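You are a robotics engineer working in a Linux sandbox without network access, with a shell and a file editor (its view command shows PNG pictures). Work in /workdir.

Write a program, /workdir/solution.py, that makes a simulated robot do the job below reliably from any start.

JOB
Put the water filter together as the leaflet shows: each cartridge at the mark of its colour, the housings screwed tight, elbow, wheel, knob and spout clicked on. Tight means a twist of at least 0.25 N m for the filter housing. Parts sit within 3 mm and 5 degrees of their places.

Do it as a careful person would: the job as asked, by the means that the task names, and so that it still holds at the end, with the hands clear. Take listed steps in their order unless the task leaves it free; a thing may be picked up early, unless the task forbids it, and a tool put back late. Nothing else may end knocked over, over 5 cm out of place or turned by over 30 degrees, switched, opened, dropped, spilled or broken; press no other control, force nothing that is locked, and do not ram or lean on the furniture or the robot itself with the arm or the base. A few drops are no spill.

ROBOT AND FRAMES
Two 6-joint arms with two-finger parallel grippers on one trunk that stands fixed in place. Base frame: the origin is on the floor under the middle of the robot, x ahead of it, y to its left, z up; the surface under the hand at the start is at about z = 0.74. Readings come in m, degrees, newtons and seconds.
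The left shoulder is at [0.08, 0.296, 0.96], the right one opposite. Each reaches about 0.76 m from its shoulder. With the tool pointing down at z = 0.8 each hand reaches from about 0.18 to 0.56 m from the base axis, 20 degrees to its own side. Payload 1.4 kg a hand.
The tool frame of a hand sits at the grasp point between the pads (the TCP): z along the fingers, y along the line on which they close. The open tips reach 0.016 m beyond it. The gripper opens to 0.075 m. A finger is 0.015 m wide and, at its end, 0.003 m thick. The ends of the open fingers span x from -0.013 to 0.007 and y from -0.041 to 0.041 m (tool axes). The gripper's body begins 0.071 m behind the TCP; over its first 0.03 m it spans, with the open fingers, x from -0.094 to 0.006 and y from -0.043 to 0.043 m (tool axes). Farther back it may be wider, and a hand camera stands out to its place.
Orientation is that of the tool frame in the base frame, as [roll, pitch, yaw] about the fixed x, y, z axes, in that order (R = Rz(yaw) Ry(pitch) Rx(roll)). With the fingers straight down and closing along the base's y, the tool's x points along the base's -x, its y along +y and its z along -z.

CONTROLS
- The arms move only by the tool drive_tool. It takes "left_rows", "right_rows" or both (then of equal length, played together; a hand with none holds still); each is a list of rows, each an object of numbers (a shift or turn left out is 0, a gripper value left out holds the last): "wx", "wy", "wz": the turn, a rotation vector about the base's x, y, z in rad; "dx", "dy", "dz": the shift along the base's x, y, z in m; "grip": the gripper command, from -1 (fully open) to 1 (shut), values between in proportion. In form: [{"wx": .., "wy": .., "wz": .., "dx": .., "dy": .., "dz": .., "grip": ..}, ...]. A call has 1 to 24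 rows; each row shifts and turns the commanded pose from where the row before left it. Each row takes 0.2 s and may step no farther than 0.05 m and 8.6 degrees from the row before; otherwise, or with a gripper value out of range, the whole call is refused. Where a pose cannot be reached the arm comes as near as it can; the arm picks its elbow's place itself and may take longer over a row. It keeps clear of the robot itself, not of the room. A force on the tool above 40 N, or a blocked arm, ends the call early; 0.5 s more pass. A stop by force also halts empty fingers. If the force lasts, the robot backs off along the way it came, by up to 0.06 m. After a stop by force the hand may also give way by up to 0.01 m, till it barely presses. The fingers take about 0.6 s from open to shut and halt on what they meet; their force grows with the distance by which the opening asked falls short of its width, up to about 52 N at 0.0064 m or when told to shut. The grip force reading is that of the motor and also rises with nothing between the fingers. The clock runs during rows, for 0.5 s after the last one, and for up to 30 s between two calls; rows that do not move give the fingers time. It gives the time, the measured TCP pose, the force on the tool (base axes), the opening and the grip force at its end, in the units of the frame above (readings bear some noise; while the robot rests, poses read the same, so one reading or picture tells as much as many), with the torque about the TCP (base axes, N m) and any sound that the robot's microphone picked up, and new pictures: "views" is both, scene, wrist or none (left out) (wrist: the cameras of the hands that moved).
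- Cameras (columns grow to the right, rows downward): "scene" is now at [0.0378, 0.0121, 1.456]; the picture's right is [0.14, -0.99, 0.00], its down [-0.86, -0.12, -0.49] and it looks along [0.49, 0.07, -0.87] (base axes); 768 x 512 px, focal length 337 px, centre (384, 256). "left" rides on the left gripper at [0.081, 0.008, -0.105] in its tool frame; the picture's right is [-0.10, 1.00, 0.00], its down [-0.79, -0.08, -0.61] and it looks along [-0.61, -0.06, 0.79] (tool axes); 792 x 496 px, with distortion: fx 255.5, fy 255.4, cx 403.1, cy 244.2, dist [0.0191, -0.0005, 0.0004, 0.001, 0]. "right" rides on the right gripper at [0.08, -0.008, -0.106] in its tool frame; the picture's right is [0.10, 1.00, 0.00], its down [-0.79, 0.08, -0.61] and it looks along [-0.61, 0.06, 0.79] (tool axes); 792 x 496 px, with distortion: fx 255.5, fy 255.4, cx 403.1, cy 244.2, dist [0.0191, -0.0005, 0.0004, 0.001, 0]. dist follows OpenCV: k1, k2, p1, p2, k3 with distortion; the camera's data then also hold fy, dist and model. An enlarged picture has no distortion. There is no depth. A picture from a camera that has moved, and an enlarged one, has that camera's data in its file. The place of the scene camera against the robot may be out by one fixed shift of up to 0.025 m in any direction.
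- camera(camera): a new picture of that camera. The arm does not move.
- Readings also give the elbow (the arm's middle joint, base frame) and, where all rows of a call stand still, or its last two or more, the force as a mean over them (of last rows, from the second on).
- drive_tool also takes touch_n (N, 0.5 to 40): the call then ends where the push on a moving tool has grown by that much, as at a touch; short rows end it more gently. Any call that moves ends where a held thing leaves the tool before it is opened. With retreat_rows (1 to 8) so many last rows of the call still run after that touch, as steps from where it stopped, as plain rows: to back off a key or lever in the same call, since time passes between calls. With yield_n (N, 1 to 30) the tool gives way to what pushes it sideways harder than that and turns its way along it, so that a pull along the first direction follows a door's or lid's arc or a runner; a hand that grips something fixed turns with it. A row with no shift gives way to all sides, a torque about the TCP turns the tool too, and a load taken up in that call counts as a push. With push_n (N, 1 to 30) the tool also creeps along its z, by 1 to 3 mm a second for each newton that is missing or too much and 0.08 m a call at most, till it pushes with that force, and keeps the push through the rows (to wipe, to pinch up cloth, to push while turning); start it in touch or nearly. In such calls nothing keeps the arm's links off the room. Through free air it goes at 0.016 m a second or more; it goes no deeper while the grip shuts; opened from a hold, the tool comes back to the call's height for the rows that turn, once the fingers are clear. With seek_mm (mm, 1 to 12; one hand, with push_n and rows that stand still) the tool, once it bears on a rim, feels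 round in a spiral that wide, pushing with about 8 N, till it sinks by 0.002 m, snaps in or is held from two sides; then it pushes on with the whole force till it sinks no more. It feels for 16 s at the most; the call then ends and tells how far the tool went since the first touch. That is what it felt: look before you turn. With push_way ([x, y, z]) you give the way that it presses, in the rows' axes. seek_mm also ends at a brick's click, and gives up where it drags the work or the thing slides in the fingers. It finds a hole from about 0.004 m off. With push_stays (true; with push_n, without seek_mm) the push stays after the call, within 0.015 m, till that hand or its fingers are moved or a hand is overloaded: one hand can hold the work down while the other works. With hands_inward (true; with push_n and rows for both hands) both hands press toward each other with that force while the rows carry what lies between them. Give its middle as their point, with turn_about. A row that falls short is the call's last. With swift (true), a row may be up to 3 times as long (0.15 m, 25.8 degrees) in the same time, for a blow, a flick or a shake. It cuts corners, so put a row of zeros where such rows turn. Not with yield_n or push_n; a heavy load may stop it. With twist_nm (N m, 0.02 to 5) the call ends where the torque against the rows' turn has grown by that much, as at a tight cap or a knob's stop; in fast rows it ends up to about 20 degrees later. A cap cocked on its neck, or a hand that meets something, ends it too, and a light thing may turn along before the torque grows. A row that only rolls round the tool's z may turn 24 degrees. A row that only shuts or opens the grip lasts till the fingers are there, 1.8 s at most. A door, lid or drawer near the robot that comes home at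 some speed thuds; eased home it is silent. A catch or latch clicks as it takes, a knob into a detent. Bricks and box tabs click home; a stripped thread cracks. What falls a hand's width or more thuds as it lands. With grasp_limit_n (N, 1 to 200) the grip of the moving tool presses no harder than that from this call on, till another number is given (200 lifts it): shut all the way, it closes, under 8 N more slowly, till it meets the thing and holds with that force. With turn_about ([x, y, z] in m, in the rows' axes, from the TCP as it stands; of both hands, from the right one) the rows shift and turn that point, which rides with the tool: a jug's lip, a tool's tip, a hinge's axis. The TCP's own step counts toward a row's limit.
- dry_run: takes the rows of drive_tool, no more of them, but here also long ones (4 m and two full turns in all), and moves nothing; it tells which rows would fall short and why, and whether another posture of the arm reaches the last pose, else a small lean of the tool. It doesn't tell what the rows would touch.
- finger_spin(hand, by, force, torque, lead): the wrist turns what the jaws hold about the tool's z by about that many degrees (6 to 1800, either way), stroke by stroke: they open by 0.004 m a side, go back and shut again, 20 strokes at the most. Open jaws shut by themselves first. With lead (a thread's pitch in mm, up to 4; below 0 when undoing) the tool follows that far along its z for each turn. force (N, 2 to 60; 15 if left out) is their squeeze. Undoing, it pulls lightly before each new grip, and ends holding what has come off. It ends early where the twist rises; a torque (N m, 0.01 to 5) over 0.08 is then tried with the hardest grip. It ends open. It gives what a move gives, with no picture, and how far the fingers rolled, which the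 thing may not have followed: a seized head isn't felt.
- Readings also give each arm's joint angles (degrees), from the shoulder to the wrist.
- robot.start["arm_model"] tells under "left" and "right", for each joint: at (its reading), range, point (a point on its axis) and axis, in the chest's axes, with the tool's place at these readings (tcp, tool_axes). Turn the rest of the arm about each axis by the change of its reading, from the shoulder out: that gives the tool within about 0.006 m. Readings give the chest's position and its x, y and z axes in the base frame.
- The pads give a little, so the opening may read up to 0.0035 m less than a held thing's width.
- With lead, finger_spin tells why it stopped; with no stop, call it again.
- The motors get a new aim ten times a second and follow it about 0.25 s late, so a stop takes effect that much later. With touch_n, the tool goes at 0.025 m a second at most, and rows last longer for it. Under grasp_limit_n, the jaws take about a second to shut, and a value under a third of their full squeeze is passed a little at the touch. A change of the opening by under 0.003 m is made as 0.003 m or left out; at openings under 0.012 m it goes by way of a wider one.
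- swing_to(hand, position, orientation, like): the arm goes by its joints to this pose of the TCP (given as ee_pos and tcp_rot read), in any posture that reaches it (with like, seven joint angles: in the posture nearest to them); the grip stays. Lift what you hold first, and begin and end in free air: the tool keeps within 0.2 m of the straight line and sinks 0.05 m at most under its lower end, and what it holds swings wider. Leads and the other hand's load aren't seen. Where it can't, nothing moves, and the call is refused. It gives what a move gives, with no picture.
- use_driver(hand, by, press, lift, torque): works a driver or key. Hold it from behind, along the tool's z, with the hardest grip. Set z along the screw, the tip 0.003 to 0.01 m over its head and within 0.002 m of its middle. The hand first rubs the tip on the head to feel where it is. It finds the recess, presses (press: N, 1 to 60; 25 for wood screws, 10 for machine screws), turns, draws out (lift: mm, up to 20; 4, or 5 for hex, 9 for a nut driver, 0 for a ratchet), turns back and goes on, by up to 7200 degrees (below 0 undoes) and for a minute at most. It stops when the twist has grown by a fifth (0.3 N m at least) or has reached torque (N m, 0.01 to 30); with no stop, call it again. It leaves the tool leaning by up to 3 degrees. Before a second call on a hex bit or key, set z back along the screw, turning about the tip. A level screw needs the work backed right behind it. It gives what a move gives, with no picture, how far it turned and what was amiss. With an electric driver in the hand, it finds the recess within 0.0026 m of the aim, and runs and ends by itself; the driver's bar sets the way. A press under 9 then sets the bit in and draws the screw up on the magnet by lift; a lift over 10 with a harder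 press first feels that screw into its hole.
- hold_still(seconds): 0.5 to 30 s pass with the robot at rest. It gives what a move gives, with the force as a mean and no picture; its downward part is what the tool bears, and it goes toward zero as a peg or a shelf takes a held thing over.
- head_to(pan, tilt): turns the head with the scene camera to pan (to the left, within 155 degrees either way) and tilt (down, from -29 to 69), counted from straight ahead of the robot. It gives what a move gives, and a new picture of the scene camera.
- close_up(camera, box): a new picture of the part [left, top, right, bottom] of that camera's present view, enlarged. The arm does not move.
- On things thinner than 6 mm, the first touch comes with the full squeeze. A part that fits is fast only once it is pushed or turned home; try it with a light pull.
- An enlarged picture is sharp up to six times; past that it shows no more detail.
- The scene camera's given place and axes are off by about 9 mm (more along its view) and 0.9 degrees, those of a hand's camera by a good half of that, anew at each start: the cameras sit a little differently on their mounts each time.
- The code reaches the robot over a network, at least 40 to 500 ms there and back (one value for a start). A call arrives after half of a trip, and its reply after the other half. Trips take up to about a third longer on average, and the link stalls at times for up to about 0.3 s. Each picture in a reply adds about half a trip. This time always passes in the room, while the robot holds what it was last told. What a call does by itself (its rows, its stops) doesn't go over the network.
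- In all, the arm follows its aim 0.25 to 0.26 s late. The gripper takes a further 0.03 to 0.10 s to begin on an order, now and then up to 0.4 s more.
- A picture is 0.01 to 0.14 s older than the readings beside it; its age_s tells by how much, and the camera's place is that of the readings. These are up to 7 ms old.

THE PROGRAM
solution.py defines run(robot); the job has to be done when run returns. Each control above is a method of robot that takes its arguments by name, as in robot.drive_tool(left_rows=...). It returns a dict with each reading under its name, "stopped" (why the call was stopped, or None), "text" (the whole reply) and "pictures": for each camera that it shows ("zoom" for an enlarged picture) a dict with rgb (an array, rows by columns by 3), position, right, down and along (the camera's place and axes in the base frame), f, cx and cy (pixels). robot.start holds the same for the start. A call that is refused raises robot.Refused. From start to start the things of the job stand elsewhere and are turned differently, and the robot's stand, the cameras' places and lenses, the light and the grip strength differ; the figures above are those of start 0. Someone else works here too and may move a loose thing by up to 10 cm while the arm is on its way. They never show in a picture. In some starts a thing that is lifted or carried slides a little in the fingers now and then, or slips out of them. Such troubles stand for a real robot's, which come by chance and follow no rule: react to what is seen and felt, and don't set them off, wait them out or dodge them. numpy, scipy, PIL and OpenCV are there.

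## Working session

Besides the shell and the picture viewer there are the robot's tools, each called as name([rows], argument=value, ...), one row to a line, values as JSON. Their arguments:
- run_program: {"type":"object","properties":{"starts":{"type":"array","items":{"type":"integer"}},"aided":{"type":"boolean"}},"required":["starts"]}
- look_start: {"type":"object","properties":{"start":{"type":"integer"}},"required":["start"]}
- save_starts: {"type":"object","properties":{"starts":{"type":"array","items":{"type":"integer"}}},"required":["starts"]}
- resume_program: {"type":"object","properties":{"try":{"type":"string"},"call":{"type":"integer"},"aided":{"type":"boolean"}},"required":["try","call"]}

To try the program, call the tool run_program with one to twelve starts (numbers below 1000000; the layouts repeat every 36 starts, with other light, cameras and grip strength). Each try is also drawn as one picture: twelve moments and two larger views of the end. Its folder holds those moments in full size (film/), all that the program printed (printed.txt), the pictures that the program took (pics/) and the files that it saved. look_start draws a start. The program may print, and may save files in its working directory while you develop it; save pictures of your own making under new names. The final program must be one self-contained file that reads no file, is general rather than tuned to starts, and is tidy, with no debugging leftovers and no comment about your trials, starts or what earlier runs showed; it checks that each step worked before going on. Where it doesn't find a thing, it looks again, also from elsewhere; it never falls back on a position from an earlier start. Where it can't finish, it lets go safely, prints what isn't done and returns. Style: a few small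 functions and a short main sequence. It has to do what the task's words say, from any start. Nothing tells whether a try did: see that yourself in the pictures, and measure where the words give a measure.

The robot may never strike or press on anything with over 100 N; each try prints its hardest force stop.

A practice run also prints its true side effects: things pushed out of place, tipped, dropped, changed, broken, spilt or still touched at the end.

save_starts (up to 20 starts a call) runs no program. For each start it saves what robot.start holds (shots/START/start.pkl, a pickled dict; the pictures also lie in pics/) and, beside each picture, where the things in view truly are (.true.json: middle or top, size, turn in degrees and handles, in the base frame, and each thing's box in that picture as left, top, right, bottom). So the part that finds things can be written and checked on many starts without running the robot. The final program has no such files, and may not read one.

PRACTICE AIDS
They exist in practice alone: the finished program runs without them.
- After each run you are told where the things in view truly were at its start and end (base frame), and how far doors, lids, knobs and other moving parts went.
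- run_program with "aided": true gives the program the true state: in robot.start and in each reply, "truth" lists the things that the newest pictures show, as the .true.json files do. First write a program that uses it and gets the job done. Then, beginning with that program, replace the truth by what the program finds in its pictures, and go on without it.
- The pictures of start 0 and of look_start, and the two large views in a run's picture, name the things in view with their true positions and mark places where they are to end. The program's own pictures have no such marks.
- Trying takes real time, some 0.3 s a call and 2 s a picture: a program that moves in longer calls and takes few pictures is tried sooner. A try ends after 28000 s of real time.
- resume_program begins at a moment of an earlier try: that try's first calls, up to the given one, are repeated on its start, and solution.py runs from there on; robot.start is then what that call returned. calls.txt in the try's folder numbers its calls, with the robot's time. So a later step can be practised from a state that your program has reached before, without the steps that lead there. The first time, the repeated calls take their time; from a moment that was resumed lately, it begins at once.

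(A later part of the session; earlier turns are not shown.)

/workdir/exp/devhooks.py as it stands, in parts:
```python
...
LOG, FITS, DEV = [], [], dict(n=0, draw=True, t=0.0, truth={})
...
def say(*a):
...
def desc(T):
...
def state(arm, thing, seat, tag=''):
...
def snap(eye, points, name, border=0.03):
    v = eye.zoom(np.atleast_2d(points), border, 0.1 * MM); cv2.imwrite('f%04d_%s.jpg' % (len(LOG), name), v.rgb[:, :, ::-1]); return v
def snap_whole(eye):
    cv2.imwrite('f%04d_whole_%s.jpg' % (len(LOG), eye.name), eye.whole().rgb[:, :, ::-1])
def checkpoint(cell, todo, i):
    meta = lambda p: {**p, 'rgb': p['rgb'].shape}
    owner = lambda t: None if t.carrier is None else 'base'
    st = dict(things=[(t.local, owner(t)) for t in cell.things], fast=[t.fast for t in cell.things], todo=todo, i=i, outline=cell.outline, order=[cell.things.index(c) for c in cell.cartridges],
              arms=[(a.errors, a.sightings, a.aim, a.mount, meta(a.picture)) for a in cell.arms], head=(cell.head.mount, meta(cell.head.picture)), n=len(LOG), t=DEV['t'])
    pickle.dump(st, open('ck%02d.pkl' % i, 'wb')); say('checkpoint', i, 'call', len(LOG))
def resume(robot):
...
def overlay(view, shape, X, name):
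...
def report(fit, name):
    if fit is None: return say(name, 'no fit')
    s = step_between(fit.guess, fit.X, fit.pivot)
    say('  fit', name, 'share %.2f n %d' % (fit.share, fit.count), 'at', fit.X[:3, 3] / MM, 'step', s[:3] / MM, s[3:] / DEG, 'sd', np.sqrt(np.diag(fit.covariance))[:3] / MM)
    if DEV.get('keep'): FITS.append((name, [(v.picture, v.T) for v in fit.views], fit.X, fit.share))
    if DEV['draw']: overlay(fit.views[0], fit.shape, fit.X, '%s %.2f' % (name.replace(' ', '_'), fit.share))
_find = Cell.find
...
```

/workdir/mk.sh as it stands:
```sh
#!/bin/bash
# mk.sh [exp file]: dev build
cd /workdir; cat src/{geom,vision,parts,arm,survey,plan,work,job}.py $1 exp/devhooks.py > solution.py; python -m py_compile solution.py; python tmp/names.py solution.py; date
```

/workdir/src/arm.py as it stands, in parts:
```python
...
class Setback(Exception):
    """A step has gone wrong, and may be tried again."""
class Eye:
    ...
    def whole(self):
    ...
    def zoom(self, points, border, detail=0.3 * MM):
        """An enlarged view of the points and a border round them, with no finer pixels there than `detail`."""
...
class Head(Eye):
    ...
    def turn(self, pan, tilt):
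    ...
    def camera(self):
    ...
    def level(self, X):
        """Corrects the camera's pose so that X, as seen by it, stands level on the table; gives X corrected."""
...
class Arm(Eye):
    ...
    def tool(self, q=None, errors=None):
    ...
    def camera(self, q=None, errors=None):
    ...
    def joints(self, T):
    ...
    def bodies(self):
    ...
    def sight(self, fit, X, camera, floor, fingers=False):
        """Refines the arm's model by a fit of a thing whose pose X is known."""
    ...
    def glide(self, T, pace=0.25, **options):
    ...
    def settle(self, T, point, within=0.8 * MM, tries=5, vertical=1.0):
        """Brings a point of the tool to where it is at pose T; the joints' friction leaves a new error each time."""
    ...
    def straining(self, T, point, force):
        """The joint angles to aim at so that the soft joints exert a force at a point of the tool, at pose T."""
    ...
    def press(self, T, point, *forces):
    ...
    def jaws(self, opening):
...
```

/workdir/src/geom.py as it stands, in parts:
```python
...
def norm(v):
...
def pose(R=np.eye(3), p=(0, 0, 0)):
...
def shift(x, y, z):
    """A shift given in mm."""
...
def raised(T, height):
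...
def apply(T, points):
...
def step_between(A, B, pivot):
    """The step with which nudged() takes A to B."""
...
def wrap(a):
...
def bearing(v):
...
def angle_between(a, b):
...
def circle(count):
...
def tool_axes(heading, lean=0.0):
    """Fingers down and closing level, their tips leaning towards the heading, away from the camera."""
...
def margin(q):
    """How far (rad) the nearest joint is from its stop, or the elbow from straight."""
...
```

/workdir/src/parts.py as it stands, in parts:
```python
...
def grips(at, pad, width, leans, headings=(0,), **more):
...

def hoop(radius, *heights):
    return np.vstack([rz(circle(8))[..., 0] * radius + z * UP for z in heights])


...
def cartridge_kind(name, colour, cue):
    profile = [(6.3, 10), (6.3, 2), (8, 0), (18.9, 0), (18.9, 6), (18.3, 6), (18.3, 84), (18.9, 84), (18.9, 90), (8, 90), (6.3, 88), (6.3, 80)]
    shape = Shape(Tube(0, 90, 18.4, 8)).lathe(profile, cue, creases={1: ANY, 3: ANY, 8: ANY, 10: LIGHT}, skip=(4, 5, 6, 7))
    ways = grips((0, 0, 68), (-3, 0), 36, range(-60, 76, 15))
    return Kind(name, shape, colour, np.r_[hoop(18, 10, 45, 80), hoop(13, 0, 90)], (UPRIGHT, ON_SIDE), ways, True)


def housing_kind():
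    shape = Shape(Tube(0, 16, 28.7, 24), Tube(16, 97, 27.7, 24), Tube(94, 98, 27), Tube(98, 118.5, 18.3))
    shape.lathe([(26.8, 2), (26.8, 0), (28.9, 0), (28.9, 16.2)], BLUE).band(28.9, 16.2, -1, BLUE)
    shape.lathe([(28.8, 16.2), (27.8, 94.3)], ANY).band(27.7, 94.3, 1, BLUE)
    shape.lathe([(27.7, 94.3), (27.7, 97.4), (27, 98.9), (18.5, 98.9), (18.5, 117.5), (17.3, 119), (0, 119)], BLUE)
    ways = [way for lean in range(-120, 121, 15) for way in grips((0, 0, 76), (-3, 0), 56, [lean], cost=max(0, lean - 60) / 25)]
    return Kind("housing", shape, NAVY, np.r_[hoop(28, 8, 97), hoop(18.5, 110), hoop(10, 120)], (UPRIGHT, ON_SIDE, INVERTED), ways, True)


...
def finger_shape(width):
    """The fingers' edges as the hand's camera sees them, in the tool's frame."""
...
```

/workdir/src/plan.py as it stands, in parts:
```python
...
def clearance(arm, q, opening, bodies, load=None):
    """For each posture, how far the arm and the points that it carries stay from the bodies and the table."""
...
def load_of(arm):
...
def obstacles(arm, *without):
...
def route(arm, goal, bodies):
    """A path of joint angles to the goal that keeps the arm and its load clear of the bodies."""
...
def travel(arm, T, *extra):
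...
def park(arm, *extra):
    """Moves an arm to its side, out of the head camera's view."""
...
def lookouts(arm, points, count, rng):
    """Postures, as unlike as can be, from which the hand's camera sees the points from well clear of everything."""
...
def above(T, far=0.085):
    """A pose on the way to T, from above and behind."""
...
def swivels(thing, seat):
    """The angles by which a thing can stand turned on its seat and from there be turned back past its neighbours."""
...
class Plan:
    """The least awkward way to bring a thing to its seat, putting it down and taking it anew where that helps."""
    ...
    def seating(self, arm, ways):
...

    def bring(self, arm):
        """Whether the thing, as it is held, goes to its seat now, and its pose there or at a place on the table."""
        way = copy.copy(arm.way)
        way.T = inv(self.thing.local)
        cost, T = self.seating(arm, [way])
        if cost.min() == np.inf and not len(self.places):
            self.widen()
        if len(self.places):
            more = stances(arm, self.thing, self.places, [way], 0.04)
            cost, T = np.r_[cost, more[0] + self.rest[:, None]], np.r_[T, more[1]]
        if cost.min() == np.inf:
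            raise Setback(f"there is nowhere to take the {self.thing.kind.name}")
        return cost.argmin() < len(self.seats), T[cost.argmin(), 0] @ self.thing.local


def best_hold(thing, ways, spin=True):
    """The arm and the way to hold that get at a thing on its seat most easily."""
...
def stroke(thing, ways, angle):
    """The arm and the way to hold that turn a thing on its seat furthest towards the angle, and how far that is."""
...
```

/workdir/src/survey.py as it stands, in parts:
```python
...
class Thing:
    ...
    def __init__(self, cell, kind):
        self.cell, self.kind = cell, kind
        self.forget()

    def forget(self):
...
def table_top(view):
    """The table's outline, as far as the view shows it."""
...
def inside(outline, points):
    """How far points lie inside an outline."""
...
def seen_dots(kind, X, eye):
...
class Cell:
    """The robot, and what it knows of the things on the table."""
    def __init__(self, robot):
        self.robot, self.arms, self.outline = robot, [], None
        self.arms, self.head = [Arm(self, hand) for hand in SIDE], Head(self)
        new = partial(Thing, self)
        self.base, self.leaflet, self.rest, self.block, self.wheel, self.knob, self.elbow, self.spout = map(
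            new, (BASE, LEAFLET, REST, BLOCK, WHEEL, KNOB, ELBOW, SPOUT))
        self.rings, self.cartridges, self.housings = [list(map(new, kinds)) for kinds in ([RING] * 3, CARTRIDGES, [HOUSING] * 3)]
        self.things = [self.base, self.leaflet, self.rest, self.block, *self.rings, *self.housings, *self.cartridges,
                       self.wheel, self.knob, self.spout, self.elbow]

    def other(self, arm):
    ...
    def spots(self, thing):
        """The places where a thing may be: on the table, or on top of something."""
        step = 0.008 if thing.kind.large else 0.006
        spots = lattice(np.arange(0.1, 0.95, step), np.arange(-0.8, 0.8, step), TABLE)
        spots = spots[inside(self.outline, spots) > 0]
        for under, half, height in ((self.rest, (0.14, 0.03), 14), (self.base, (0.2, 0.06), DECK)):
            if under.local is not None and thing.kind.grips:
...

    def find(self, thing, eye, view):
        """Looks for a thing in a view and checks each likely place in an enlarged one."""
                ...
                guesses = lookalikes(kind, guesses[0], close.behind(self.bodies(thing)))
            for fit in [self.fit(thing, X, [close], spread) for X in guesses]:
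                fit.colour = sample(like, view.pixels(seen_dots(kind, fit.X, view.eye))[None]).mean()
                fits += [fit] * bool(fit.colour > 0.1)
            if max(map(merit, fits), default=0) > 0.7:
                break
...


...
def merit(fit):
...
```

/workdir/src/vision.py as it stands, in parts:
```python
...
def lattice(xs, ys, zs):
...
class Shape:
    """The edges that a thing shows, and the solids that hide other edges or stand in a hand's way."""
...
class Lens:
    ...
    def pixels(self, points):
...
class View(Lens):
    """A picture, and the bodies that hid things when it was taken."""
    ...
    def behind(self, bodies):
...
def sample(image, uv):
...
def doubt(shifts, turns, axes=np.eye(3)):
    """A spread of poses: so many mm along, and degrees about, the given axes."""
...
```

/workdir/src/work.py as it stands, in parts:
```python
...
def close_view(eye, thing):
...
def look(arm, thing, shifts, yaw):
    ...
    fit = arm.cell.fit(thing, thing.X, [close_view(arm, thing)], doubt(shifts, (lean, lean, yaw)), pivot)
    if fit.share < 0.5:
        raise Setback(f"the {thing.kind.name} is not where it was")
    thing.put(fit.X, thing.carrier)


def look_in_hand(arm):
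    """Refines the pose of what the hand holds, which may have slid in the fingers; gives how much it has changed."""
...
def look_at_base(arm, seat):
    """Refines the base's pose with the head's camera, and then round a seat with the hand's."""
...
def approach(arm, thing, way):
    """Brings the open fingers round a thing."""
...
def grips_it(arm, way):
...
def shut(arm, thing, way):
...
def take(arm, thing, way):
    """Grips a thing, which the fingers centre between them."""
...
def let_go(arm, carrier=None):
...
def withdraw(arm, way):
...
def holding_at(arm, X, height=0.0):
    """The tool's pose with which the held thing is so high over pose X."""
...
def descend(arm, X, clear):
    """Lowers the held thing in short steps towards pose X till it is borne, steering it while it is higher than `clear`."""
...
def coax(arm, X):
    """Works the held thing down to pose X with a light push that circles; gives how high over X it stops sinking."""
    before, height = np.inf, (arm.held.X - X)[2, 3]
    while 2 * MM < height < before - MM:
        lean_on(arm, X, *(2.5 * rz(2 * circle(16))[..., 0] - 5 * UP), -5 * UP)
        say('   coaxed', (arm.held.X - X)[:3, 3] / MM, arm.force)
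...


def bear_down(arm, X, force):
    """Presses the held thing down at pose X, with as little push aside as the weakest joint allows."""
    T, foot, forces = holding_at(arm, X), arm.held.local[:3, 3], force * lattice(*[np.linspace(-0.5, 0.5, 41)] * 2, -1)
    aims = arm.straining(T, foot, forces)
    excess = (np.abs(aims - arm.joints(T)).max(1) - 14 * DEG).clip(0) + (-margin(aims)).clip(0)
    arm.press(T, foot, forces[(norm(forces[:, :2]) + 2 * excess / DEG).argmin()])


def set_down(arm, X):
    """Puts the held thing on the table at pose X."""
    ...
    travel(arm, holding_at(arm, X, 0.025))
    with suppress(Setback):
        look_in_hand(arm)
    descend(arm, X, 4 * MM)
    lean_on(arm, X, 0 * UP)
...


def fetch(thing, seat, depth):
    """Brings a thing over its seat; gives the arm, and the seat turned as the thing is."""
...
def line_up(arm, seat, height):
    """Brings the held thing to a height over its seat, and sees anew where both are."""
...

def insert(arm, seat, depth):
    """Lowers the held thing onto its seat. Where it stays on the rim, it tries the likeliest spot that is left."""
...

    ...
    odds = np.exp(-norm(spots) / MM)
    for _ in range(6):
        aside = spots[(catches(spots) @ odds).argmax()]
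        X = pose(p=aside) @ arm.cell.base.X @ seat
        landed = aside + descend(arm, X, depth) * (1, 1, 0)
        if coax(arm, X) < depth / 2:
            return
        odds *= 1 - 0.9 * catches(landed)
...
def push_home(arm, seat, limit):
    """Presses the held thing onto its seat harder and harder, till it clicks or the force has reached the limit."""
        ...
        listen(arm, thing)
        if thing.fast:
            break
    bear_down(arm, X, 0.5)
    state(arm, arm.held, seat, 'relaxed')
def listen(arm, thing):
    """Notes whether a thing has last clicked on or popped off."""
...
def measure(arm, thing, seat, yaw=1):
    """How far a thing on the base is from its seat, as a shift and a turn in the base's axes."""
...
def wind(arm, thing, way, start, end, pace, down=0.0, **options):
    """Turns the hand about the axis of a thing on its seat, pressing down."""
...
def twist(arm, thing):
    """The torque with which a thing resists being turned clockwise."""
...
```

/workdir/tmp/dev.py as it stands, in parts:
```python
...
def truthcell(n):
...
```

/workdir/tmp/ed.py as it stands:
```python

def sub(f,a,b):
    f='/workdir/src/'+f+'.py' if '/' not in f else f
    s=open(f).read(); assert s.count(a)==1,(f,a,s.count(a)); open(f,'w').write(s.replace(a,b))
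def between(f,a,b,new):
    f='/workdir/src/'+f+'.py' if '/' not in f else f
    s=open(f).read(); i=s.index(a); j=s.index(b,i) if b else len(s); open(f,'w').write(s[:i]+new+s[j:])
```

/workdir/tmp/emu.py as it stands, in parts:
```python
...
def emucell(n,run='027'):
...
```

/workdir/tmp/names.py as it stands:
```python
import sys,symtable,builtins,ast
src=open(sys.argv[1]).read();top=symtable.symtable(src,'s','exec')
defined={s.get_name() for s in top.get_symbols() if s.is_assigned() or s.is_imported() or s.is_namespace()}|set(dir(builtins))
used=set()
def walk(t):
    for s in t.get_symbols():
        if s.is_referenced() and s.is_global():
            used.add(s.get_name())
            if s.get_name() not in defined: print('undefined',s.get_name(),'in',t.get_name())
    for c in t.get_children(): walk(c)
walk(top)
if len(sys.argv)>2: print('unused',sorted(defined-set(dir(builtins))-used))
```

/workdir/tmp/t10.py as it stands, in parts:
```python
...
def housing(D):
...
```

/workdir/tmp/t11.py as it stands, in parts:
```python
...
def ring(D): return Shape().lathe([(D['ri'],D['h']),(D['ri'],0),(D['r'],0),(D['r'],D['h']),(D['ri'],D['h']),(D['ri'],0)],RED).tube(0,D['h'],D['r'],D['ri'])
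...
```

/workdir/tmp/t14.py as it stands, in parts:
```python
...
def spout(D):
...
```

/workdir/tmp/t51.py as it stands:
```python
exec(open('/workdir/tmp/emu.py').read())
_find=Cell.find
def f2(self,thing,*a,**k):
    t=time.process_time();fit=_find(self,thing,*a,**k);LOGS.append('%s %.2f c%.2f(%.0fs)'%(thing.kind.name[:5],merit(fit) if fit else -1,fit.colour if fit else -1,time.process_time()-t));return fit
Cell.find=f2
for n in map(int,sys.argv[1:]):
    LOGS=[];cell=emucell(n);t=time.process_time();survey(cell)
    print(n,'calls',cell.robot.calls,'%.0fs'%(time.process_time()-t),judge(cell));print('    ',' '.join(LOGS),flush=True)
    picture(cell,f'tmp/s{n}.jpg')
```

```bash
cd /workdir && cp -r src src_bak3 && cat > src/job.py <<'E'


# ---------------------------------------------------------------- keeping track of things

CLUTTER = Shape(box((150, 900), (-800, 800), (0, 920))), np.eye(4)
GAZE = 0, 53


def unknown(cell):
    return [thing for thing in cell.things if thing.local is None]


def clear_view(cell):
    for arm in cell.arms:
        if arm.held is None:
            park(arm, CLUTTER)


def survey(cell):
    """Finds the things whose places are not known: with the head turned three ways, and then with the hands."""
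    for gaze in (GAZE, (22, 50), (-22, 50)):
        if unknown(cell):
            cell.head.turn(*gaze)
            view = cell.head.whole()
            cell.outline = table_top(view) if cell.outline is None else cell.outline
        for thing in unknown(cell):
            cell.find(thing, cell.head, view)
            if thing is cell.base and thing.local is not None and not cell.head.level_known:
                thing.put(cell.head.level(thing.X))
                view = cell.head.whole()
                cell.outline = table_top(view)
    cell.head.turn(*GAZE)
    for arm, (y, heading) in itertools.product(cell.arms, ((0.55, -0.3), (0.12, 0.2))):
        if unknown(cell) and arm.sightings and arm.held is None:
            travel(arm, pose(tool_axes(heading * SIDE[arm.name], 0.25), (0.36, y * SIDE[arm.name], 1.0)), CLUTTER)
            view = arm.whole()
            for thing in unknown(cell):
                cell.find(thing, arm, view)
            park(arm, CLUTTER)


def strayed(thing):
    """Whether the head's camera shows that a loose thing has gone. One that has only shifted is followed."""
    cell = thing.cell
    if thing.local is None or thing.fast or thing is cell.leaflet or isinstance(thing.carrier, Arm):
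        return False
    for shifts, yaw in [(3, 3)] + [(35, 10), (3, 3)] * (thing is cell.base):
        view = cell.head.zoom(apply(thing.X, thing.kind.corners), 0.01 + 3 * shifts * MM)
        fit = cell.fit(thing, thing.X, [view], doubt((shifts, shifts, 3 if thing.carrier else 1), (0.5, 0.5, yaw)))
        if merit(fit) > 0.55 and norm(apply(fit.X - thing.X, thing.kind.middle)) + 0.1 * angle_between(fit.X[:3, 0], thing.X[:3, 0]) > 4 * MM:
            say('shifted', thing.kind.name, (fit.X - thing.X)[:3, 3] / MM)
            thing.put(fit.X, thing.carrier)
        if fit.count < 25 or fit.share > 0.45 and shifts == 3:
            return False
    return True


def review(cell, *wanted):
    """Checks that the loose things are where they were, and looks for those that have gone or are wanted."""
    gone = [thing for thing in cell.things if strayed(thing)]
    if gone or any(thing.local is None for thing in wanted):
        clear_view(cell)
        former = {thing: (thing.local, thing.carrier) for thing in gone if strayed(thing)}
        say('gone', [thing.kind.name for thing in gone], [thing.kind.name for thing in former], [thing.kind.name for thing in unknown(cell)])
        for thing in former:
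            thing.forget()
        survey(cell)
        for thing, (local, carrier) in former.items():
            if thing.local is None:
                thing.local, thing.carrier = local, carrier
            elif thing is cell.base and local[:3, 0] @ thing.X[:3, 0] < 0:
                thing.put(thing.X @ pose(rz(math.pi)))
    for thing in wanted:
        if thing.local is None:
            raise Setback(f"the {thing.kind.name} is nowhere to be seen")


def calibrate(arm):
    """Learns where the fingers are in the hand's camera, and where that camera truly is as the arm moves."""
    cell = arm.cell
    clear_view(cell)
    review(cell, cell.base)
    X, T, arm.sightings = cell.base.X, arm.tool(), []
    view = arm.zoom(apply(T, lattice((-0.03, 0.005), (-0.055, 0.055), (-0.03, 0.016))), 0.015)
    view = View(view.picture, inv(T) @ view.T)
    fit = Fit(finger_shape(arm.width / MM), np.eye(4), [view], np.zeros(3), doubt(5, 0.4))
    if fit.share > 0.6:
        arm.sight(fit, np.eye(4), view.T, doubt(0.2, 1), True)
    marks = apply(X, lattice((-0.17, -0.1, -0.015, 0.07, 0.16), (-0.04, 0.03), DECK * MM))
    stops = lookouts(arm, marks, 8, cell.chance)
    for i in range(len(stops)):
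        travel(arm, arm.tool(stops.pop(0 if i == 0 else norm(stops - arm.q).argmin())))
        view = arm.zoom(marks, 0.04)
        spread = doubt(*[(14, 3), (14, 3), (10, 2.5), (7, 1.5), (5, 1)][min(len(arm.sightings), 4)])
        fit = Fit(BASE.shape, X, [view.behind(cell.bodies(cell.base))], view.eye + 0.12 * view.T[:3, 2], spread)
        if fit.share > 0.6:
            arm.sight(fit, X, view.T, doubt(0.4, 0.1))
    park(arm)
    if len(arm.sightings) < 5 or strayed(cell.base) or (cell.base.X != X).any():
        raise Setback(f"the {arm.name} arm could not be calibrated on the base")


def read_marks(cell):
    """Puts the cartridges in the order of the marks of their colours."""
    marks = np.array([lattice((x - 8, x, x + 8), -46, DECK) for x in NECKS]) * MM
    view = cell.head.zoom(apply(cell.base.X, marks.reshape(-1, 3)), 0.04)
    mark, deck = [np.median(sample(view.log, view.pixels(apply(cell.base.X, marks + (x, 0, 0)))), 1) for x in (0, 0.035)]
    tint = (mark - deck) @ TINT + WHITE
    say('marks', tint.round(2).tolist())
    cell.cartridges = min(itertools.permutations(cell.cartridges), key=lambda order: norm(tint - [c.kind.colour for c in order]).sum())


def back_off(arm, empty):
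    """Lifts a hand clear of its work; to empty it, puts down on the table what it still holds."""
    if arm.held is not None:
        arm.jaws(0)
        listen(arm, arm.held)
        if not grips_it(arm, arm.way):
            arm.held.forget()
            arm.held = None
        elif arm.held.fast:
            let_go(arm, arm.cell.base)
    if arm.held is None and arm.squeeze > 5:
        arm.jaws(arm.width + 0.012)
    for _ in range(5):
        T = raised(arm.tool(), 0.025)
        if clearance(arm, arm.q[None], arm.width, obstacles(arm), load_of(arm))[0] > 0.025 or margin(arm.joints(T)) < 0:
            break
        arm.glide(T)
    if empty and arm.held is not None:
        set_down(arm, Plan(arm.held, arm.seat, 0.02).bring(arm, aside=True)[1])


def stand_back(cell, empty=True):
    for arm in cell.arms:
        back_off(arm, empty)
    clear_view(cell)


def persist(cell, task, *args):
    """Does a task, backing off and starting anew after each setback, for a number of times."""
    for left in range(6, -1, -1):
        try:
            if left < 6:
                stand_back(cell, empty=left % 2 == 0)
            return task(*args)
        except (Setback, cell.robot.Refused, ValueError) as trouble:
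            say('SETBACK', repr(trouble), [f.name for f in traceback.extract_tb(trouble.__traceback__)])
            snap_whole(*cell.arms, cell.head)
            if not left:
                raise Setback(trouble)


# ---------------------------------------------------------------- the leaflet's steps

PITCH, TIGHT = 3 * MM, 0.4


def inspect(arm, ring, seat):
    """Sees how a ring has landed round its neck: flat, on the rim, or hanging from it."""
    base, ring.local = arm.cell.base, raised(seat, 0.008)
    look_at_base(arm, seat)
    view = close_view(arm, ring)
    guesses = [seat, raised(seat, 0.016), *seat @ pose(rz(circle(6))) @ shift(0, 0, 9) @ pose(rx(14 * DEG))]
    fit = max((arm.cell.fit(ring, base.X @ X, [view], doubt(2, 4)) for X in guesses), key=merit)
    report(fit, 'inspect')
    if fit.share < 0.5:
        raise Setback("the ring is not round its neck")
    ring.put(fit.X, base)
    state(arm, ring, seat, 'inspected')
    ring.fast = (ring.local - seat)[2, 3] < 3 * MM and ring.local[2, 2] > math.cos(4.5 * DEG)


def push_down(ring, seat):
    """Pushes a ring down its neck with two fingertips, one of them on its high side; gives the arm."""
    ring.local = seat @ pose(rz(bearing(ring.local[:3, 2]) + math.pi / 2))
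    arm, way = best_hold(ring, PRESSES[RING], spin=False)
    say('push down', arm.name, desc(ring.X @ way.T))
    park(arm.cell.other(arm))
    travel(arm, raised(ring.X @ way.T, 0.045))
    arm.jaws(way.opening)
    look_at_base(arm, seat)
    T = ring.X @ way.T
    arm.settle(raised(T, 0.02), way.pad, vertical=0.3)
    snap(arm, ring.middle, 'push', 0.05)
    arm.glide(raised(T, -0.002), 0.1, free=False, touch_n=10)
    say('pushed', (arm.tool() - T)[:3, 3] / MM, arm.force)
    snap(arm, ring.middle, 'pushed', 0.05)
    arm.glide(raised(T, 0.025))
    arm.glide(above(T, 0.09))
    return arm


def lay(ring, seat):
    """Lets a ring drop over its neck from just above it, and pushes it down if it hangs."""
    if ring.carrier is not ring.cell.base:
        arm, over = fetch(ring, raised(seat, 0.02), 0.004)
        hover(arm, over, 0)
        let_go(arm, ring.cell.base)
        inspect(arm, ring, seat)
    for _ in range(3):
        if not ring.fast:
            inspect(push_down(ring, seat), ring, seat)
    if not ring.fast:
        raise Setback("the ring hangs on its neck")
    ring.local = seat


def stand(housing, seat):
    """Lowers a housing over its cartridge till it rests on the thread."""
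    base = housing.cell.base
    arm, resting = fetch(housing, raised(seat, 0.0125), 0.08)
    hover(arm, resting, 0.084)
    if arm.glide(holding_at(arm, base.X @ resting, 0.03), touch_n=15):
        raise Setback("the housing has met something on its way down")
    line_up(arm, resting, 0.024)
    descend(arm, base.X @ resting, 0.008)
    if coax(arm, base.X @ resting) > 0.011:
        raise Setback("the housing does not go down to its neck")
    let_go(arm, base)
    housing.local = resting


def turn_down(arm, housing, way, angle, pace):
    """One stroke at a housing's cap; gives the twist with which it has ended."""
    def turned():
        return bearing((inv(housing.X) @ arm.tool() @ inv(way.T))[:3, 0])

    shut(arm, housing, way)
    resists = wind(arm, housing, way, 0, angle, pace, 3, twist_nm=0.3)
    say('   turned %.0f' % (turned() / DEG), 'torque %.2f' % twist(arm, housing), resists, step_between(housing.X @ pose(rz(turned())) @ way.T, arm.tool(), apply(arm.tool(), way.pad)) / np.repeat((MM, DEG), 3), arm.force, arm.torque)
    at = turned()
    for _ in range(8 if resists else 0):
        if twist(arm, housing) < 1.25 * TIGHT and at > angle - 8 * DEG:
            wind(arm, housing, way, at, at - 2.5 * DEG, 0.3, 3)
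            at -= 2.5 * DEG
            say('   step %.1f %.1f' % (at / DEG, turned() / DEG), 'torque %.2f' % twist(arm, housing), arm.force, arm.torque)
    reached = twist(arm, housing)
    arm.press(arm.tool(), way.pad, np.zeros(3))
    arm.jaws(way.opening)
    wind(arm, housing, way, turned(), 0, 1)
    return reached


def screw(housing, seat):
    """Stands a housing on its neck and turns it by its cap, stroke by stroke, till it is down and tight."""
    if housing.carrier is not housing.cell.base:
        stand(housing, seat)
    housing.local = raised(seat, (housing.local - seat)[2, 3])
    arm, way, angle = stroke(housing, HANDLES[HOUSING], -120 * DEG)
    say('stroke', arm.name, desc(housing.X @ way.T), angle / DEG)
    approach(arm, housing, way)
    tight = False
    for count in range(int(-6 * 360 * DEG / angle)):
        if count % 3 == 0 or tight:
            height = measure(arm, housing, seat)[2]
        housing.local = raised(seat, max(height, 4 * MM))
        if tight:
            break
        arm.settle(housing.X @ way.T, way.pad, 2 * MM, 2)
        tight = turn_down(arm, housing, way, angle, 1 if height > 6.5 * MM else 0.5) >= TIGHT
        height += PITCH * angle / (2 * math.pi)
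    withdraw(arm, way)
    housing.fast = tight and height < 6.5 * MM
    if not housing.fast:
        raise Setback("the housing is not screwed down")


def swivel(spout, seat):
    """Turns the spout, loose in its socket, till it points the right way."""
    def yaw():
        return bearing((inv(seat) @ spout.local)[:3, 0])

    for _ in range(6):
        angles = swivels(spout, seat)
        nearest = angles[(np.abs(wrap(angles - yaw())) + 0.01 * np.abs(angles)).argmin()]
        wrong = nearest + wrap(yaw() - nearest)
        spout.local = seat @ pose(rz(wrong))
        if abs(wrong) < 12 * DEG:
            return
        arm, way, angle = stroke(spout, HANDLES[SPOUT], -wrong)
        say('swivel', wrong / DEG, arm.name, desc(spout.X @ way.T), way.at / MM, angle / DEG)
        approach(arm, spout, way)
        shut(arm, spout, way)
        spout.local = seat @ pose(rz(yaw()))
        wind(arm, spout, way, 0, angle, 0.5)
        spout.local = spout.local @ pose(rz(angle))
        withdraw(arm, way)
        measure(arm, spout, seat, 6)
    raise Setback("the spout does not turn")


def take_again(thing, seat):
    """Grips a part that stands loosely on its seat so that it can be pressed, and sets it straight; gives the arm."""
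    if thing.kind is SPOUT:
        swivel(thing, seat)
    arm, way = best_hold(thing, PRESSES.get(thing.kind, thing.kind.grips))
    say('press grip', arm.name, desc(thing.X @ way.T))
    take(arm, thing, way)
    look_at_base(arm, seat)
    look_in_hand(arm)
    arm.glide(holding_at(arm, arm.cell.base.X @ as_turned(thing, seat)), free=False)
    return arm


def as_turned(thing, seat):
    """A seat, turned as the thing is if that is round."""
    return seat @ pose(rz(thing.kind.round * bearing((inv(thing.cell.base.X @ seat) @ thing.X)[:3, 0])))


def plug(thing, seat, depth):
    """Puts a part on its pin or in its socket and presses it home: till it clicks, or a cartridge till it is down."""
    base, clicks = thing.cell.base, thing.kind not in CARTRIDGES
    if thing.carrier is not base:
        arm, turned = fetch(thing, seat, depth)
        insert(arm, turned, depth)
        if norm(turned - as_turned(thing, seat)).max() > 0.2 or arm.way not in PRESSES.get(thing.kind, [arm.way]):
            let_go(arm, base)
            thing.local = turned
    if thing.carrier is base:
        arm = take_again(thing, seat)
    seat = as_turned(thing, seat)
    push_home(arm, seat, 31 if clicks else 12)
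    let_go(arm, base)
    listen(arm, thing)
    thing.local = seat
    if not clicks:
        off = measure(arm, thing, seat)
        thing.fast = norm(off[:2]) < 3 * MM and off[2] < 2.5 * MM and norm(off[3:5]) < 4.5 * DEG
    if not thing.fast:
        raise Setback(f"the {thing.kind.name} does not sit fast")
    thing.local = seat


def steps(cell):
    """The steps in the leaflet's order: what is done, with which part, and that part's seat on the base."""
    def leftwards(X):
        return X[1, 3]

    necks = [shift(x, 0, DECK) for x in NECKS]
    order = sorted(range(3), key=lambda i: leftwards(cell.base.X @ necks[i]))
    rings, housings = [sorted(things, key=lambda thing: 0 if thing.local is None else leftwards(thing.X))
                       for things in (cell.rings, cell.housings)]
    return [*[(lay, ring, necks[i]) for ring, i in zip(rings, order)],
            *[(partial(plug, depth=0.024), cell.cartridges[i], necks[i]) for i in order],
            *[(screw, housing, necks[i]) for housing, i in zip(housings[::-1], order[::-1])],
            (partial(plug, depth=0.014), cell.elbow, shift(-170, 28, DECK) @ pose(rz(math.pi))),
            (partial(plug, depth=0.008), cell.wheel, shift(-170, -28, DECK)),
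            (partial(plug, depth=0.012), cell.knob, shift(160, -28, DECK)),
            (partial(plug, depth=0.022), cell.spout, shift(160, 30, DECK) @ pose(rz(-math.pi / 2)))]


def mount(step, thing, seat):
    """Does one step, going on from where its part is now: on the table, in a hand or loose on its seat."""
    cell = thing.cell
    review(cell, thing)
    thing.seat = seat
    if not thing.fast and not isinstance(thing.carrier, Arm):
        off = inv(cell.base.X @ seat) @ thing.X
        seated = norm(off[:2, 3]) < 4 * MM + 0.15 * thing.kind.radius and off[2, 3] < 0.022 and off[2, 2] > 0.9
        thing.put(thing.X, cell.base if seated else None)
    if not thing.fast:
        step(thing, seat)


def run(robot):
    cell = Cell(robot)
    try:
        for arm in cell.arms:
            persist(cell, calibrate, arm)
        read_marks(cell)
        for step in steps(cell):
            persist(cell, mount, *step)
    except Setback as trouble:
        print(f"Stopped: {trouble}.")
    with suppress(Setback):
        persist(cell, stand_back, cell)
    undone = [thing.kind.name for thing in cell.things if thing.kind.grips and not thing.fast]
    print("Not mounted: " + ", ".join(undone) if undone else "The water filter is put together.")
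E
cat > /tmp/e.py <<'E'
exec(open('tmp/ed.py').read())
sub('job','arm.seat, 0.02)','arm.held.seat, 0.02)')
sub('survey','''        self.cell, self.kind = cell, kind
''','''        self.cell, self.kind, self.seat = cell, kind, None
''')
sub('survey','''        self.robot, self.arms, self.outline = robot, [], None
''','''        self.robot, self.arms, self.outline, self.chance = robot, [], None, np.random.default_rng(0)
''')
sub('survey','''        """The places where a thing may be: on the table, or on top of something."""''','''        """The places within reach where a thing may be: on the table, or on top of something."""''')
sub('survey','''        spots = spots[inside(self.outline, spots) > 0]
''','''        spots = spots[(inside(self.outline, spots) > 0) & (norm((spots[:, None] - list(FOOT.values()))[..., :2]).min(1) < 0.78)]
''')
sub('survey','''            for fit in [self.fit(thing, X, [close], spread) for X in guesses]:
                fit.colour = sample(like, view.pixels(seen_dots(kind, fit.X, view.eye))[None]).mean()
                fits += [fit] * bool(fit.colour > 0.1)
''','''            fits += [fit for fit in [self.fit(thing, X, [close], spread) for X in guesses]
                     if sample(like, view.pixels(seen_dots(kind, fit.X, view.eye))[None]).mean() > 0.1]
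''')
sub('work','''    if fit.share < 0.5:
        raise Setback(f"the {thing.kind.name} is not where it was")
''','''    if fit.share < 0.5 and fit.count >= 25:
        raise Setback(f"the {thing.kind.name} is not where it was")
''')
sub('work','''    """Works the held thing down to pose X with a light push that circles; gives how high over X it stops sinking."""
    before, height = np.inf, (arm.held.X - X)[2, 3]
''','''    """Works the held thing down to pose X with a light push that circles; gives how high over X it stops sinking."""
    before, height, sway = np.inf, (arm.held.X - X)[2, 3], 1.2 if arm.held.kind is SPOUT else 2.5
''')
sub('work','*(2.5 * rz(2 * circle(16))','*(sway * rz(2 * circle(16))')
between('work','def bear_down','def set_down','''def bear_down(arm, X, force):
    """Presses the held thing down at pose X, pushing aside no more than it takes to keep the soft arm near its aim."""
    T, foot, forces = holding_at(arm, X), arm.held.local[:3, 3], force * lattice(*[np.linspace(-0.6, 0.6, 49)] * 2, -1)
    aims = arm.straining(T, foot, forces)
    excess = [norm((arm.tool(aims) - T)[:, :3, 3]) - 0.097, 0.5 * (np.abs(aims - arm.joints(T)).max(1) - 10 * DEG), -margin(aims)]
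    arm.press(T, foot, forces[(norm(forces[:, :2]) + 1000 * np.clip(excess, 0, None).sum(0)).argmin()])


''')
sub('work','''def insert(arm''','''def hover(arm, seat, height):
    """Holds the held thing just over its seat, at a height."""
    line_up(arm, seat, height + 2 * MM)
    arm.settle(holding_at(arm, arm.cell.base.X @ seat, height), arm.held.local[:3, 3], vertical=0.3)
    state(arm, arm.held, seat, 'hovers')


def insert(arm''')
sub('work','''        if coax(arm, X) < depth / 2:
''','''        if coax(arm, X) < depth / 2 and norm((arm.held.X - X)[:2, 3]) < 8 * MM:
''')
sub('work','''    for _ in range(6):
        aside =''','''    for _ in range(8):
        aside =''')
sub('work','''        bear_down(arm, X, force)
''','''        with suppress(Setback):
            bear_down(arm, X, force)
''')
sub('work','''        if thing.fast:
            break
    bear_down''','''        if thing.fast or not grips_it(arm, arm.way):
            break
    bear_down''')
sub('plan','''    def bring(self, arm):
        """Whether the thing, as it is held, goes to its seat now, and its pose there or at a place on the table."""''','''    def bring(self, arm, aside=False):
        """Whether the thing, as it is held, goes to its seat now, and its pose there or at a place on the table."""''')
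sub('plan','''        cost, T = self.seating(arm, [way])
''','''        cost, T = self.seating(arm, [way])
        cost += np.inf if aside else 0
''')
sub('plan','more[0] + self.rest[:, None]]','more[0] + self.rest.clip(max=100)[:, None]]')
sub('parts','''    ways = grips((0, 0, 68), (-3, 0), 36, range(-60, 76, 15))
''','''    ways = [way for lean in range(-60, 76, 15) for way in grips((0, 0, 68), (-3, 0), 36, [lean], cost=blind(lean))]
''')
sub('parts','''    ways = [way for lean in range(-120, 121, 15) for way in grips((0, 0, 76), (-3, 0), 56, [lean], cost=max(0, lean - 60) / 25)]
''','''    ways = [way for lean in range(-120, 121, 15)
            for way in grips((0, 0, 76), (-3, 0), 56, [lean], cost=max(0, lean - 60) / 25 + blind(lean))]
''')
sub('parts','''def hoop(radius''','''def blind(lean):
    """The cost of a lean at which a tall thing hides its own foot from the hand's camera."""
    return 0.7 * (-60 < lean < -15)


def hoop(radius''')
E
python /tmp/e.py && cat > exp/full.py <<'E'


def run(robot):
    cell, todo, first = resume(robot)
    try:
        if cell is None:
            cell = Cell(robot)
            DEV['draw'] = False
            for arm in cell.arms:
                persist(cell, calibrate, arm)
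            read_marks(cell)
            DEV['draw'] = True
            todo = [(i, cell.things.index(s[1])) for i, s in enumerate(steps(cell))]
        plan = steps(cell)
        for i, j in todo[first:]:
            checkpoint(cell, todo, i)
            say('=== STEP', i, cell.things[j].kind.name)
            persist(cell, mount, plan[i][0], cell.things[j], plan[i][2])
    except Setback as trouble:
        print(f"Stopped: {trouble}.")
    with suppress(Setback):
        persist(cell, stand_back, cell)
    undone = [thing.kind.name for thing in cell.things if thing.kind.grips and not thing.fast]
    print("Not mounted: " + ", ".join(undone) if undone else "The water filter is put together.", 'setbacks', DEV.get('setbacks', 0))
    if cell.base.local is not None:
        snap(cell.head, apply(cell.base.X, lattice((-.2, .2), (-.06, .06), (0, .2))), 'end')
E
cat > /tmp/e.py <<'E'
exec(open('tmp/ed.py').read())
f='/workdir/exp/devhooks.py'
between(f,'def snap_whole','def checkpoint','''def snap_whole(*eyes):
    DEV['setbacks'] = DEV.get('setbacks', 0) + 1
    for eye in eyes: cv2.imwrite('f%04d_whole_%s.jpg' % (len(LOG), eye.name), eye.whole().rgb[:, :, ::-1])
''')
sub(f,"""    if DEV['draw']: overlay(""","""    if DEV['draw'] and not (name.startswith('strayed') and fit.share > 0.6): overlay(""")
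E
python /tmp/e.py; ./mk.sh exp/full.py
```

```text
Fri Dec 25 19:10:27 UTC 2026
```

```bash
cd /workdir && cat > /tmp/e.py <<'E'
exec(open('tmp/ed.py').read())
sub('job','''        if fit.count < 25 or fit.share > 0.45 and shifts == 3:''','''        if fit.count < 25 or shifts == 3 and fit.share > (0.7 if thing is cell.base else 0.45):''')
sub('job','''        read_marks(cell)
        for step''','''        persist(cell, survey, cell)
        read_marks(cell)
        for step''')
sub('/workdir/exp/full.py','''            read_marks(cell)
''','''            persist(cell, survey, cell)
            read_marks(cell)
''')
E
python /tmp/e.py; cat > tmp/t62.py <<'E'
exec(open('tmp/dev.py').read())
cell=truthcell(0)
for arm, (y, heading) in itertools.product(cell.arms, ((0.55, -0.3), (0.12, 0.2))):
    T=pose(tool_axes(heading * SIDE[arm.name], 0.25), (0.36, y * SIDE[arm.name], 1.0))
    q=arm.joints(T);print(q/DEG,margin(q),clearance(arm,q[None],OPEN,obstacles(arm)+[CLUTTER]),len(route(arm,q,obstacles(arm)+[CLUTTER])))
E
python tmp/t62.py; time python tmp/t51.py 1 6 7 9 10 11 12 13 14 15 16 17; ./mk.sh exp/full.py
```

```text
[ 39.62  25.4   67.67  78.98 -11.95  55.98] 0.15745352956285652 [0.06] 30
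[-30.8   14.63  82.46  72.21   9.58 -41.36] 0.2756648809140745 [0.06] 56
[-39.62  25.4   67.67  78.98  11.95 -55.98] 0.15745352956285652 [0.06] 30
[30.8  14.63 82.46 72.21 -9.58 41.36] 0.2756648809140745 [0.06] 56
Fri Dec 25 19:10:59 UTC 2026Traceback (most recent call last):
  File "/workdir/tmp/t51.py", line 7, in <module>
    LOGS=[];cell=emucell(n);t=time.process_time();survey(cell)
                                                  ~~~~~~^^^^^^
  File "job", line 27, in survey
  File "/workdir/tmp/t51.py", line 4, in f2
    t=time.process_time();fit=_find(self,thing,*a,**k);LOGS.append('%s %.2f c%.2f(%.0fs)'%(thing.kind.name[:5],merit(fit) if fit else -1,fit.colour if fit else -1,time.process_time()-t));return fit
                                                                                                                                         ^^^^^^^^^^
AttributeError: 'Fit' object has no attribute 'colour'

real	0m1.263s
user	0m1.471s
sys	0m0.113s
```

```bash
cd /workdir && sed -i 's/fit.colour if fit else -1/0/' tmp/t51.py && time python tmp/t51.py 1 6 7 9 10 11 12 13 14 15 16 17 | cut -c1-100
```

```text
Traceback (most recent call last):
  File "/workdir/tmp/t51.py", line 7, in <module>
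    LOGS=[];cell=emucell(n);t=time.process_time();survey(cell)
                                                  ~~~~~~^^^^^^
  File "job", line 27, in survey
  File "/workdir/tmp/t51.py", line 4, in f2
    t=time.process_time();fit=_find(self,thing,*a,**k);LOGS.append('%s %.2f c%.2f(%.0fs)'%(thing.kind.name[:5],merit(fit) if fit else -1,0,time.process_time()-t));return fit
                              ~~~~~^^^^^^^^^^^^^^^^^^^
  File "survey", line 172, in find
  File "vision", line 217, in sample
cv2.error: OpenCV(4.12.0) /io/opencv/modules/imgproc/src/imgwarp.cpp:1703: error: (-215:Assertion failed) !_map1.empty() in function 'remap'


real	0m1.771s
user	0m2.044s
sys	0m0.145s
```

```bash
cd /workdir && cat tmp/t51.py tmp/emu.py; cat > tmp/t63.py <<'E'
exec(open('tmp/emu.py').read())
cell=emucell(1)
_sd=seen_dots
def seen_dots(kind,X,eye):
    d=_sd(kind,X,eye)
    if not len(d): print('empty',kind.name,X,eye)
    return d
try: survey(cell)
except Exception as e: print(repr(e)[:100])
E
python tmp/t63.py | tail -12
```

```text
exec(open('/workdir/tmp/emu.py').read())
_find=Cell.find
def f2(self,thing,*a,**k):
    t=time.process_time();fit=_find(self,thing,*a,**k);LOGS.append('%s %.2f c%.2f(%.0fs)'%(thing.kind.name[:5],merit(fit) if fit else -1,0,time.process_time()-t));return fit
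Cell.find=f2
for n in map(int,sys.argv[1:]):
    LOGS=[];cell=emucell(n);t=time.process_time();survey(cell)
    print(n,'calls',cell.robot.calls,'%.0fs'%(time.process_time()-t),judge(cell));print('    ',' '.join(LOGS),flush=True)
    picture(cell,f'tmp/s{n}.jpg')
exec(open('/workdir/tmp/dev.py').read())
say=lambda *a:None
class Emu:
    """head camera emulated from tiles"""
    def __init__(s,n,run='027'):
        s.pics,s.truth=pickle.load(open(f'/workdir/runs/{run}_start{n}/tiles.pkl','rb'))
        s.start=pickle.load(open(f'/workdir/shots/{n%36}/start.pkl','rb'));s.calls=0
        s.big=cv2.resize(s.pics[0]['rgb'],None,fx=4,fy=4,interpolation=cv2.INTER_CUBIC)
        for r in range(3):
            for c in range(4):
                t=s.pics[1+r*4+c]['rgb'];o=s.big[384+512*r:896+512*r,768*c:768*c+768]
                o[:]=(t*(o.mean((0,1))/t.mean((0,1))).astype(np.float32)).clip(0,255)
    def head_to(s,pan,tilt):
        return dict(pictures=dict(scene=s.pics[0]))
    def camera(s,camera): return dict(pictures=dict(scene=s.pics[0]))
    def close_up(s,camera,box):
        s.calls+=1
        l,t,r,b=box;p=dict(s.pics[0]);k=768/(r-l);h=int(round((b-t)*k))
        crop=s.big[4*t:4*b,4*l:4*r]
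        p['rgb']=cv2.resize(crop,(768,h),interpolation=cv2.INTER_AREA if k<4 else cv2.INTER_CUBIC)
        p['f']*=k;p['cx']=(p['cx']-l)*k;p['cy']=(p['cy']-t)*h/(b-t);p['fy']=s.pics[0]['f']*h/(b-t)
        return dict(pictures=dict(zoom=p))
NAMES={'filter base':'base','sealing ring':'ring','sediment cartridge':'white cartridge','carbon cartridge':'black cartridge','mineral cartridge':'green cartridge','filter housing':'housing','inlet elbow':'elbow','month wheel':'wheel','flow knob':'knob','swan neck spout':'spout'}
def emucell(n,run='027'):
    cell=Cell(Emu(n,run))
    for arm in cell.arms:
        arm.q=arm.aim=arm.joints(pose(tool_axes(1.4*SIDE[arm.name]),(0.12,0.58*SIDE[arm.name],1.0)))
    return cell
def judge(cell):
    T=cell.robot.truth;bad=[]
    b=next(t for t in T if t['name']=='filter base');
    if cell.base.local is None: return ['no base']
    off=cell.base.X[:2,3]-b['centre'][:2]
    if abs(wrap(bearing(cell.base.X[:3,0])-b['yaw']*DEG))>0.1: bad.append('base yaw')
    for t in T:
        if t['name'] not in NAMES: continue
        c=[(norm(x.middle[:2]-off-t['centre'][:2]),x) for x in cell.things if x.kind.name==NAMES[t['name']] and x.local is not None]
        if not c: bad.append('missing '+t['name']);continue
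        d,x=min(c,key=lambda a:a[0])
        tilt=math.acos(np.clip(x.X[2,2],-1,1))/DEG
        if d>0.014 or abs(tilt-t['tilt'])>12: bad.append('%s d%.0f tilt %.0f/%.0f'%(t['name'],d/MM,tilt,t['tilt']))
        elif x.kind is HOUSING and t['tilt']>45 and abs(wrap(bearing(x.X[:3,2])-t['yaw']*DEG))>0.2: bad.append('housing yaw')
    for x in (cell.leaflet,cell.rest,cell.block):
        if x.local is None: bad.append('missing '+x.kind.name)
    return bad
def picture(cell,f):
    v=cell.head.zoom(np.array([[0.2,0.7,TABLE],[0.2,-0.7,TABLE],[0.9,0,1.0]]),0)
    p=dict(cell.robot.pics[0]);p['rgb']=cv2.resize(cell.robot.big,None,fx=.5,fy=.5,interpolation=cv2.INTER_AREA);p['f']*=2;p['cx']*=2;p['cy']*=2
    v=View(p,cell.head.camera());im=None
    for t in cell.things:
        if t.local is not None: im=draw(v,t.kind.shape,t.X,im)
    cv2.imwrite(f,im[192:860])
 [ 0.67 -0.74  0.    0.07]
 [ 0.    0.    1.    0.  ]
 [ 0.    0.    0.    1.  ]] [-0.49 -0.08  0.72]
empty leaflet [[-0.81 -0.59  0.    0.06]
 [ 0.59 -0.81  0.    0.08]
 [ 0.    0.    1.    0.  ]
 [ 0.    0.    0.    1.  ]] [-0.49 -0.08  0.72]
empty leaflet [[-0.91 -0.41  0.    0.62]
 [ 0.41 -0.91  0.    0.3 ]
 [ 0.    0.    1.    0.74]
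 [ 0.    0.    0.    1.  ]] [ 0.05 -0.    1.46]
error("OpenCV(4.12.0) /io/opencv/modules/imgproc/src/imgwarp.cpp:1703: error: (-215:Assertion failed
```

```bash
cd /workdir && cat > /tmp/e.py <<'E'
exec(open('tmp/ed.py').read())
sub('survey','''        spots = spots[(inside(self.outline, spots) > 0) & (norm((spots[:, None] - list(FOOT.values()))[..., :2]).min(1) < 0.78)]
''','''        reach = norm((spots[:, None] - list(FOOT.values()))[..., :2]).min(1)
        spots = spots[(inside(self.outline, spots) > 0) & (reach < (0.78 if thing.kind.grips else 1))]
''')
sub('survey','''        """The places within reach where a thing may be: on the table, or on top of something."""''','''        """The places where a thing may be: on the table or on top of something, and a part within reach."""''')
sub('survey','''            fits += [fit for fit in [self.fit(thing, X, [close], spread) for X in guesses]
                     if sample(like, view.pixels(seen_dots(kind, fit.X, view.eye))[None]).mean() > 0.1]
''','''            for fit in [self.fit(thing, X, [close], spread) for X in guesses]:
                dots = seen_dots(kind, fit.X, view.eye)
                if len(dots) and sample(like, view.pixels(dots)[None]).mean() > 0.1:
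                    fits.append(fit)
''')
sub('job','cell.robot.Refused, ValueError)','cell.robot.Refused, ValueError, cv2.error)')
E
python /tmp/e.py; time python tmp/t51.py 1 6 7 9 10 11 12 13 14 15 16 17 | cut -c1-100 | grep calls;  ./mk.sh exp/full.py
```

```text
1 calls 17 26s []
6 calls 20 26s []
7 calls 17 26s []
9 calls 17 25s []
10 calls 19 28s []
11 calls 22 28s []
12 calls 21 32s []
13 calls 17 25s []
14 calls 17 26s []
15 calls 20 29s []
16 calls 17 25s []
17 calls 17 24s []
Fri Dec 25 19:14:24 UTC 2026
real	2m50.911s
user	5m23.188s
sys	0m0.715s
```

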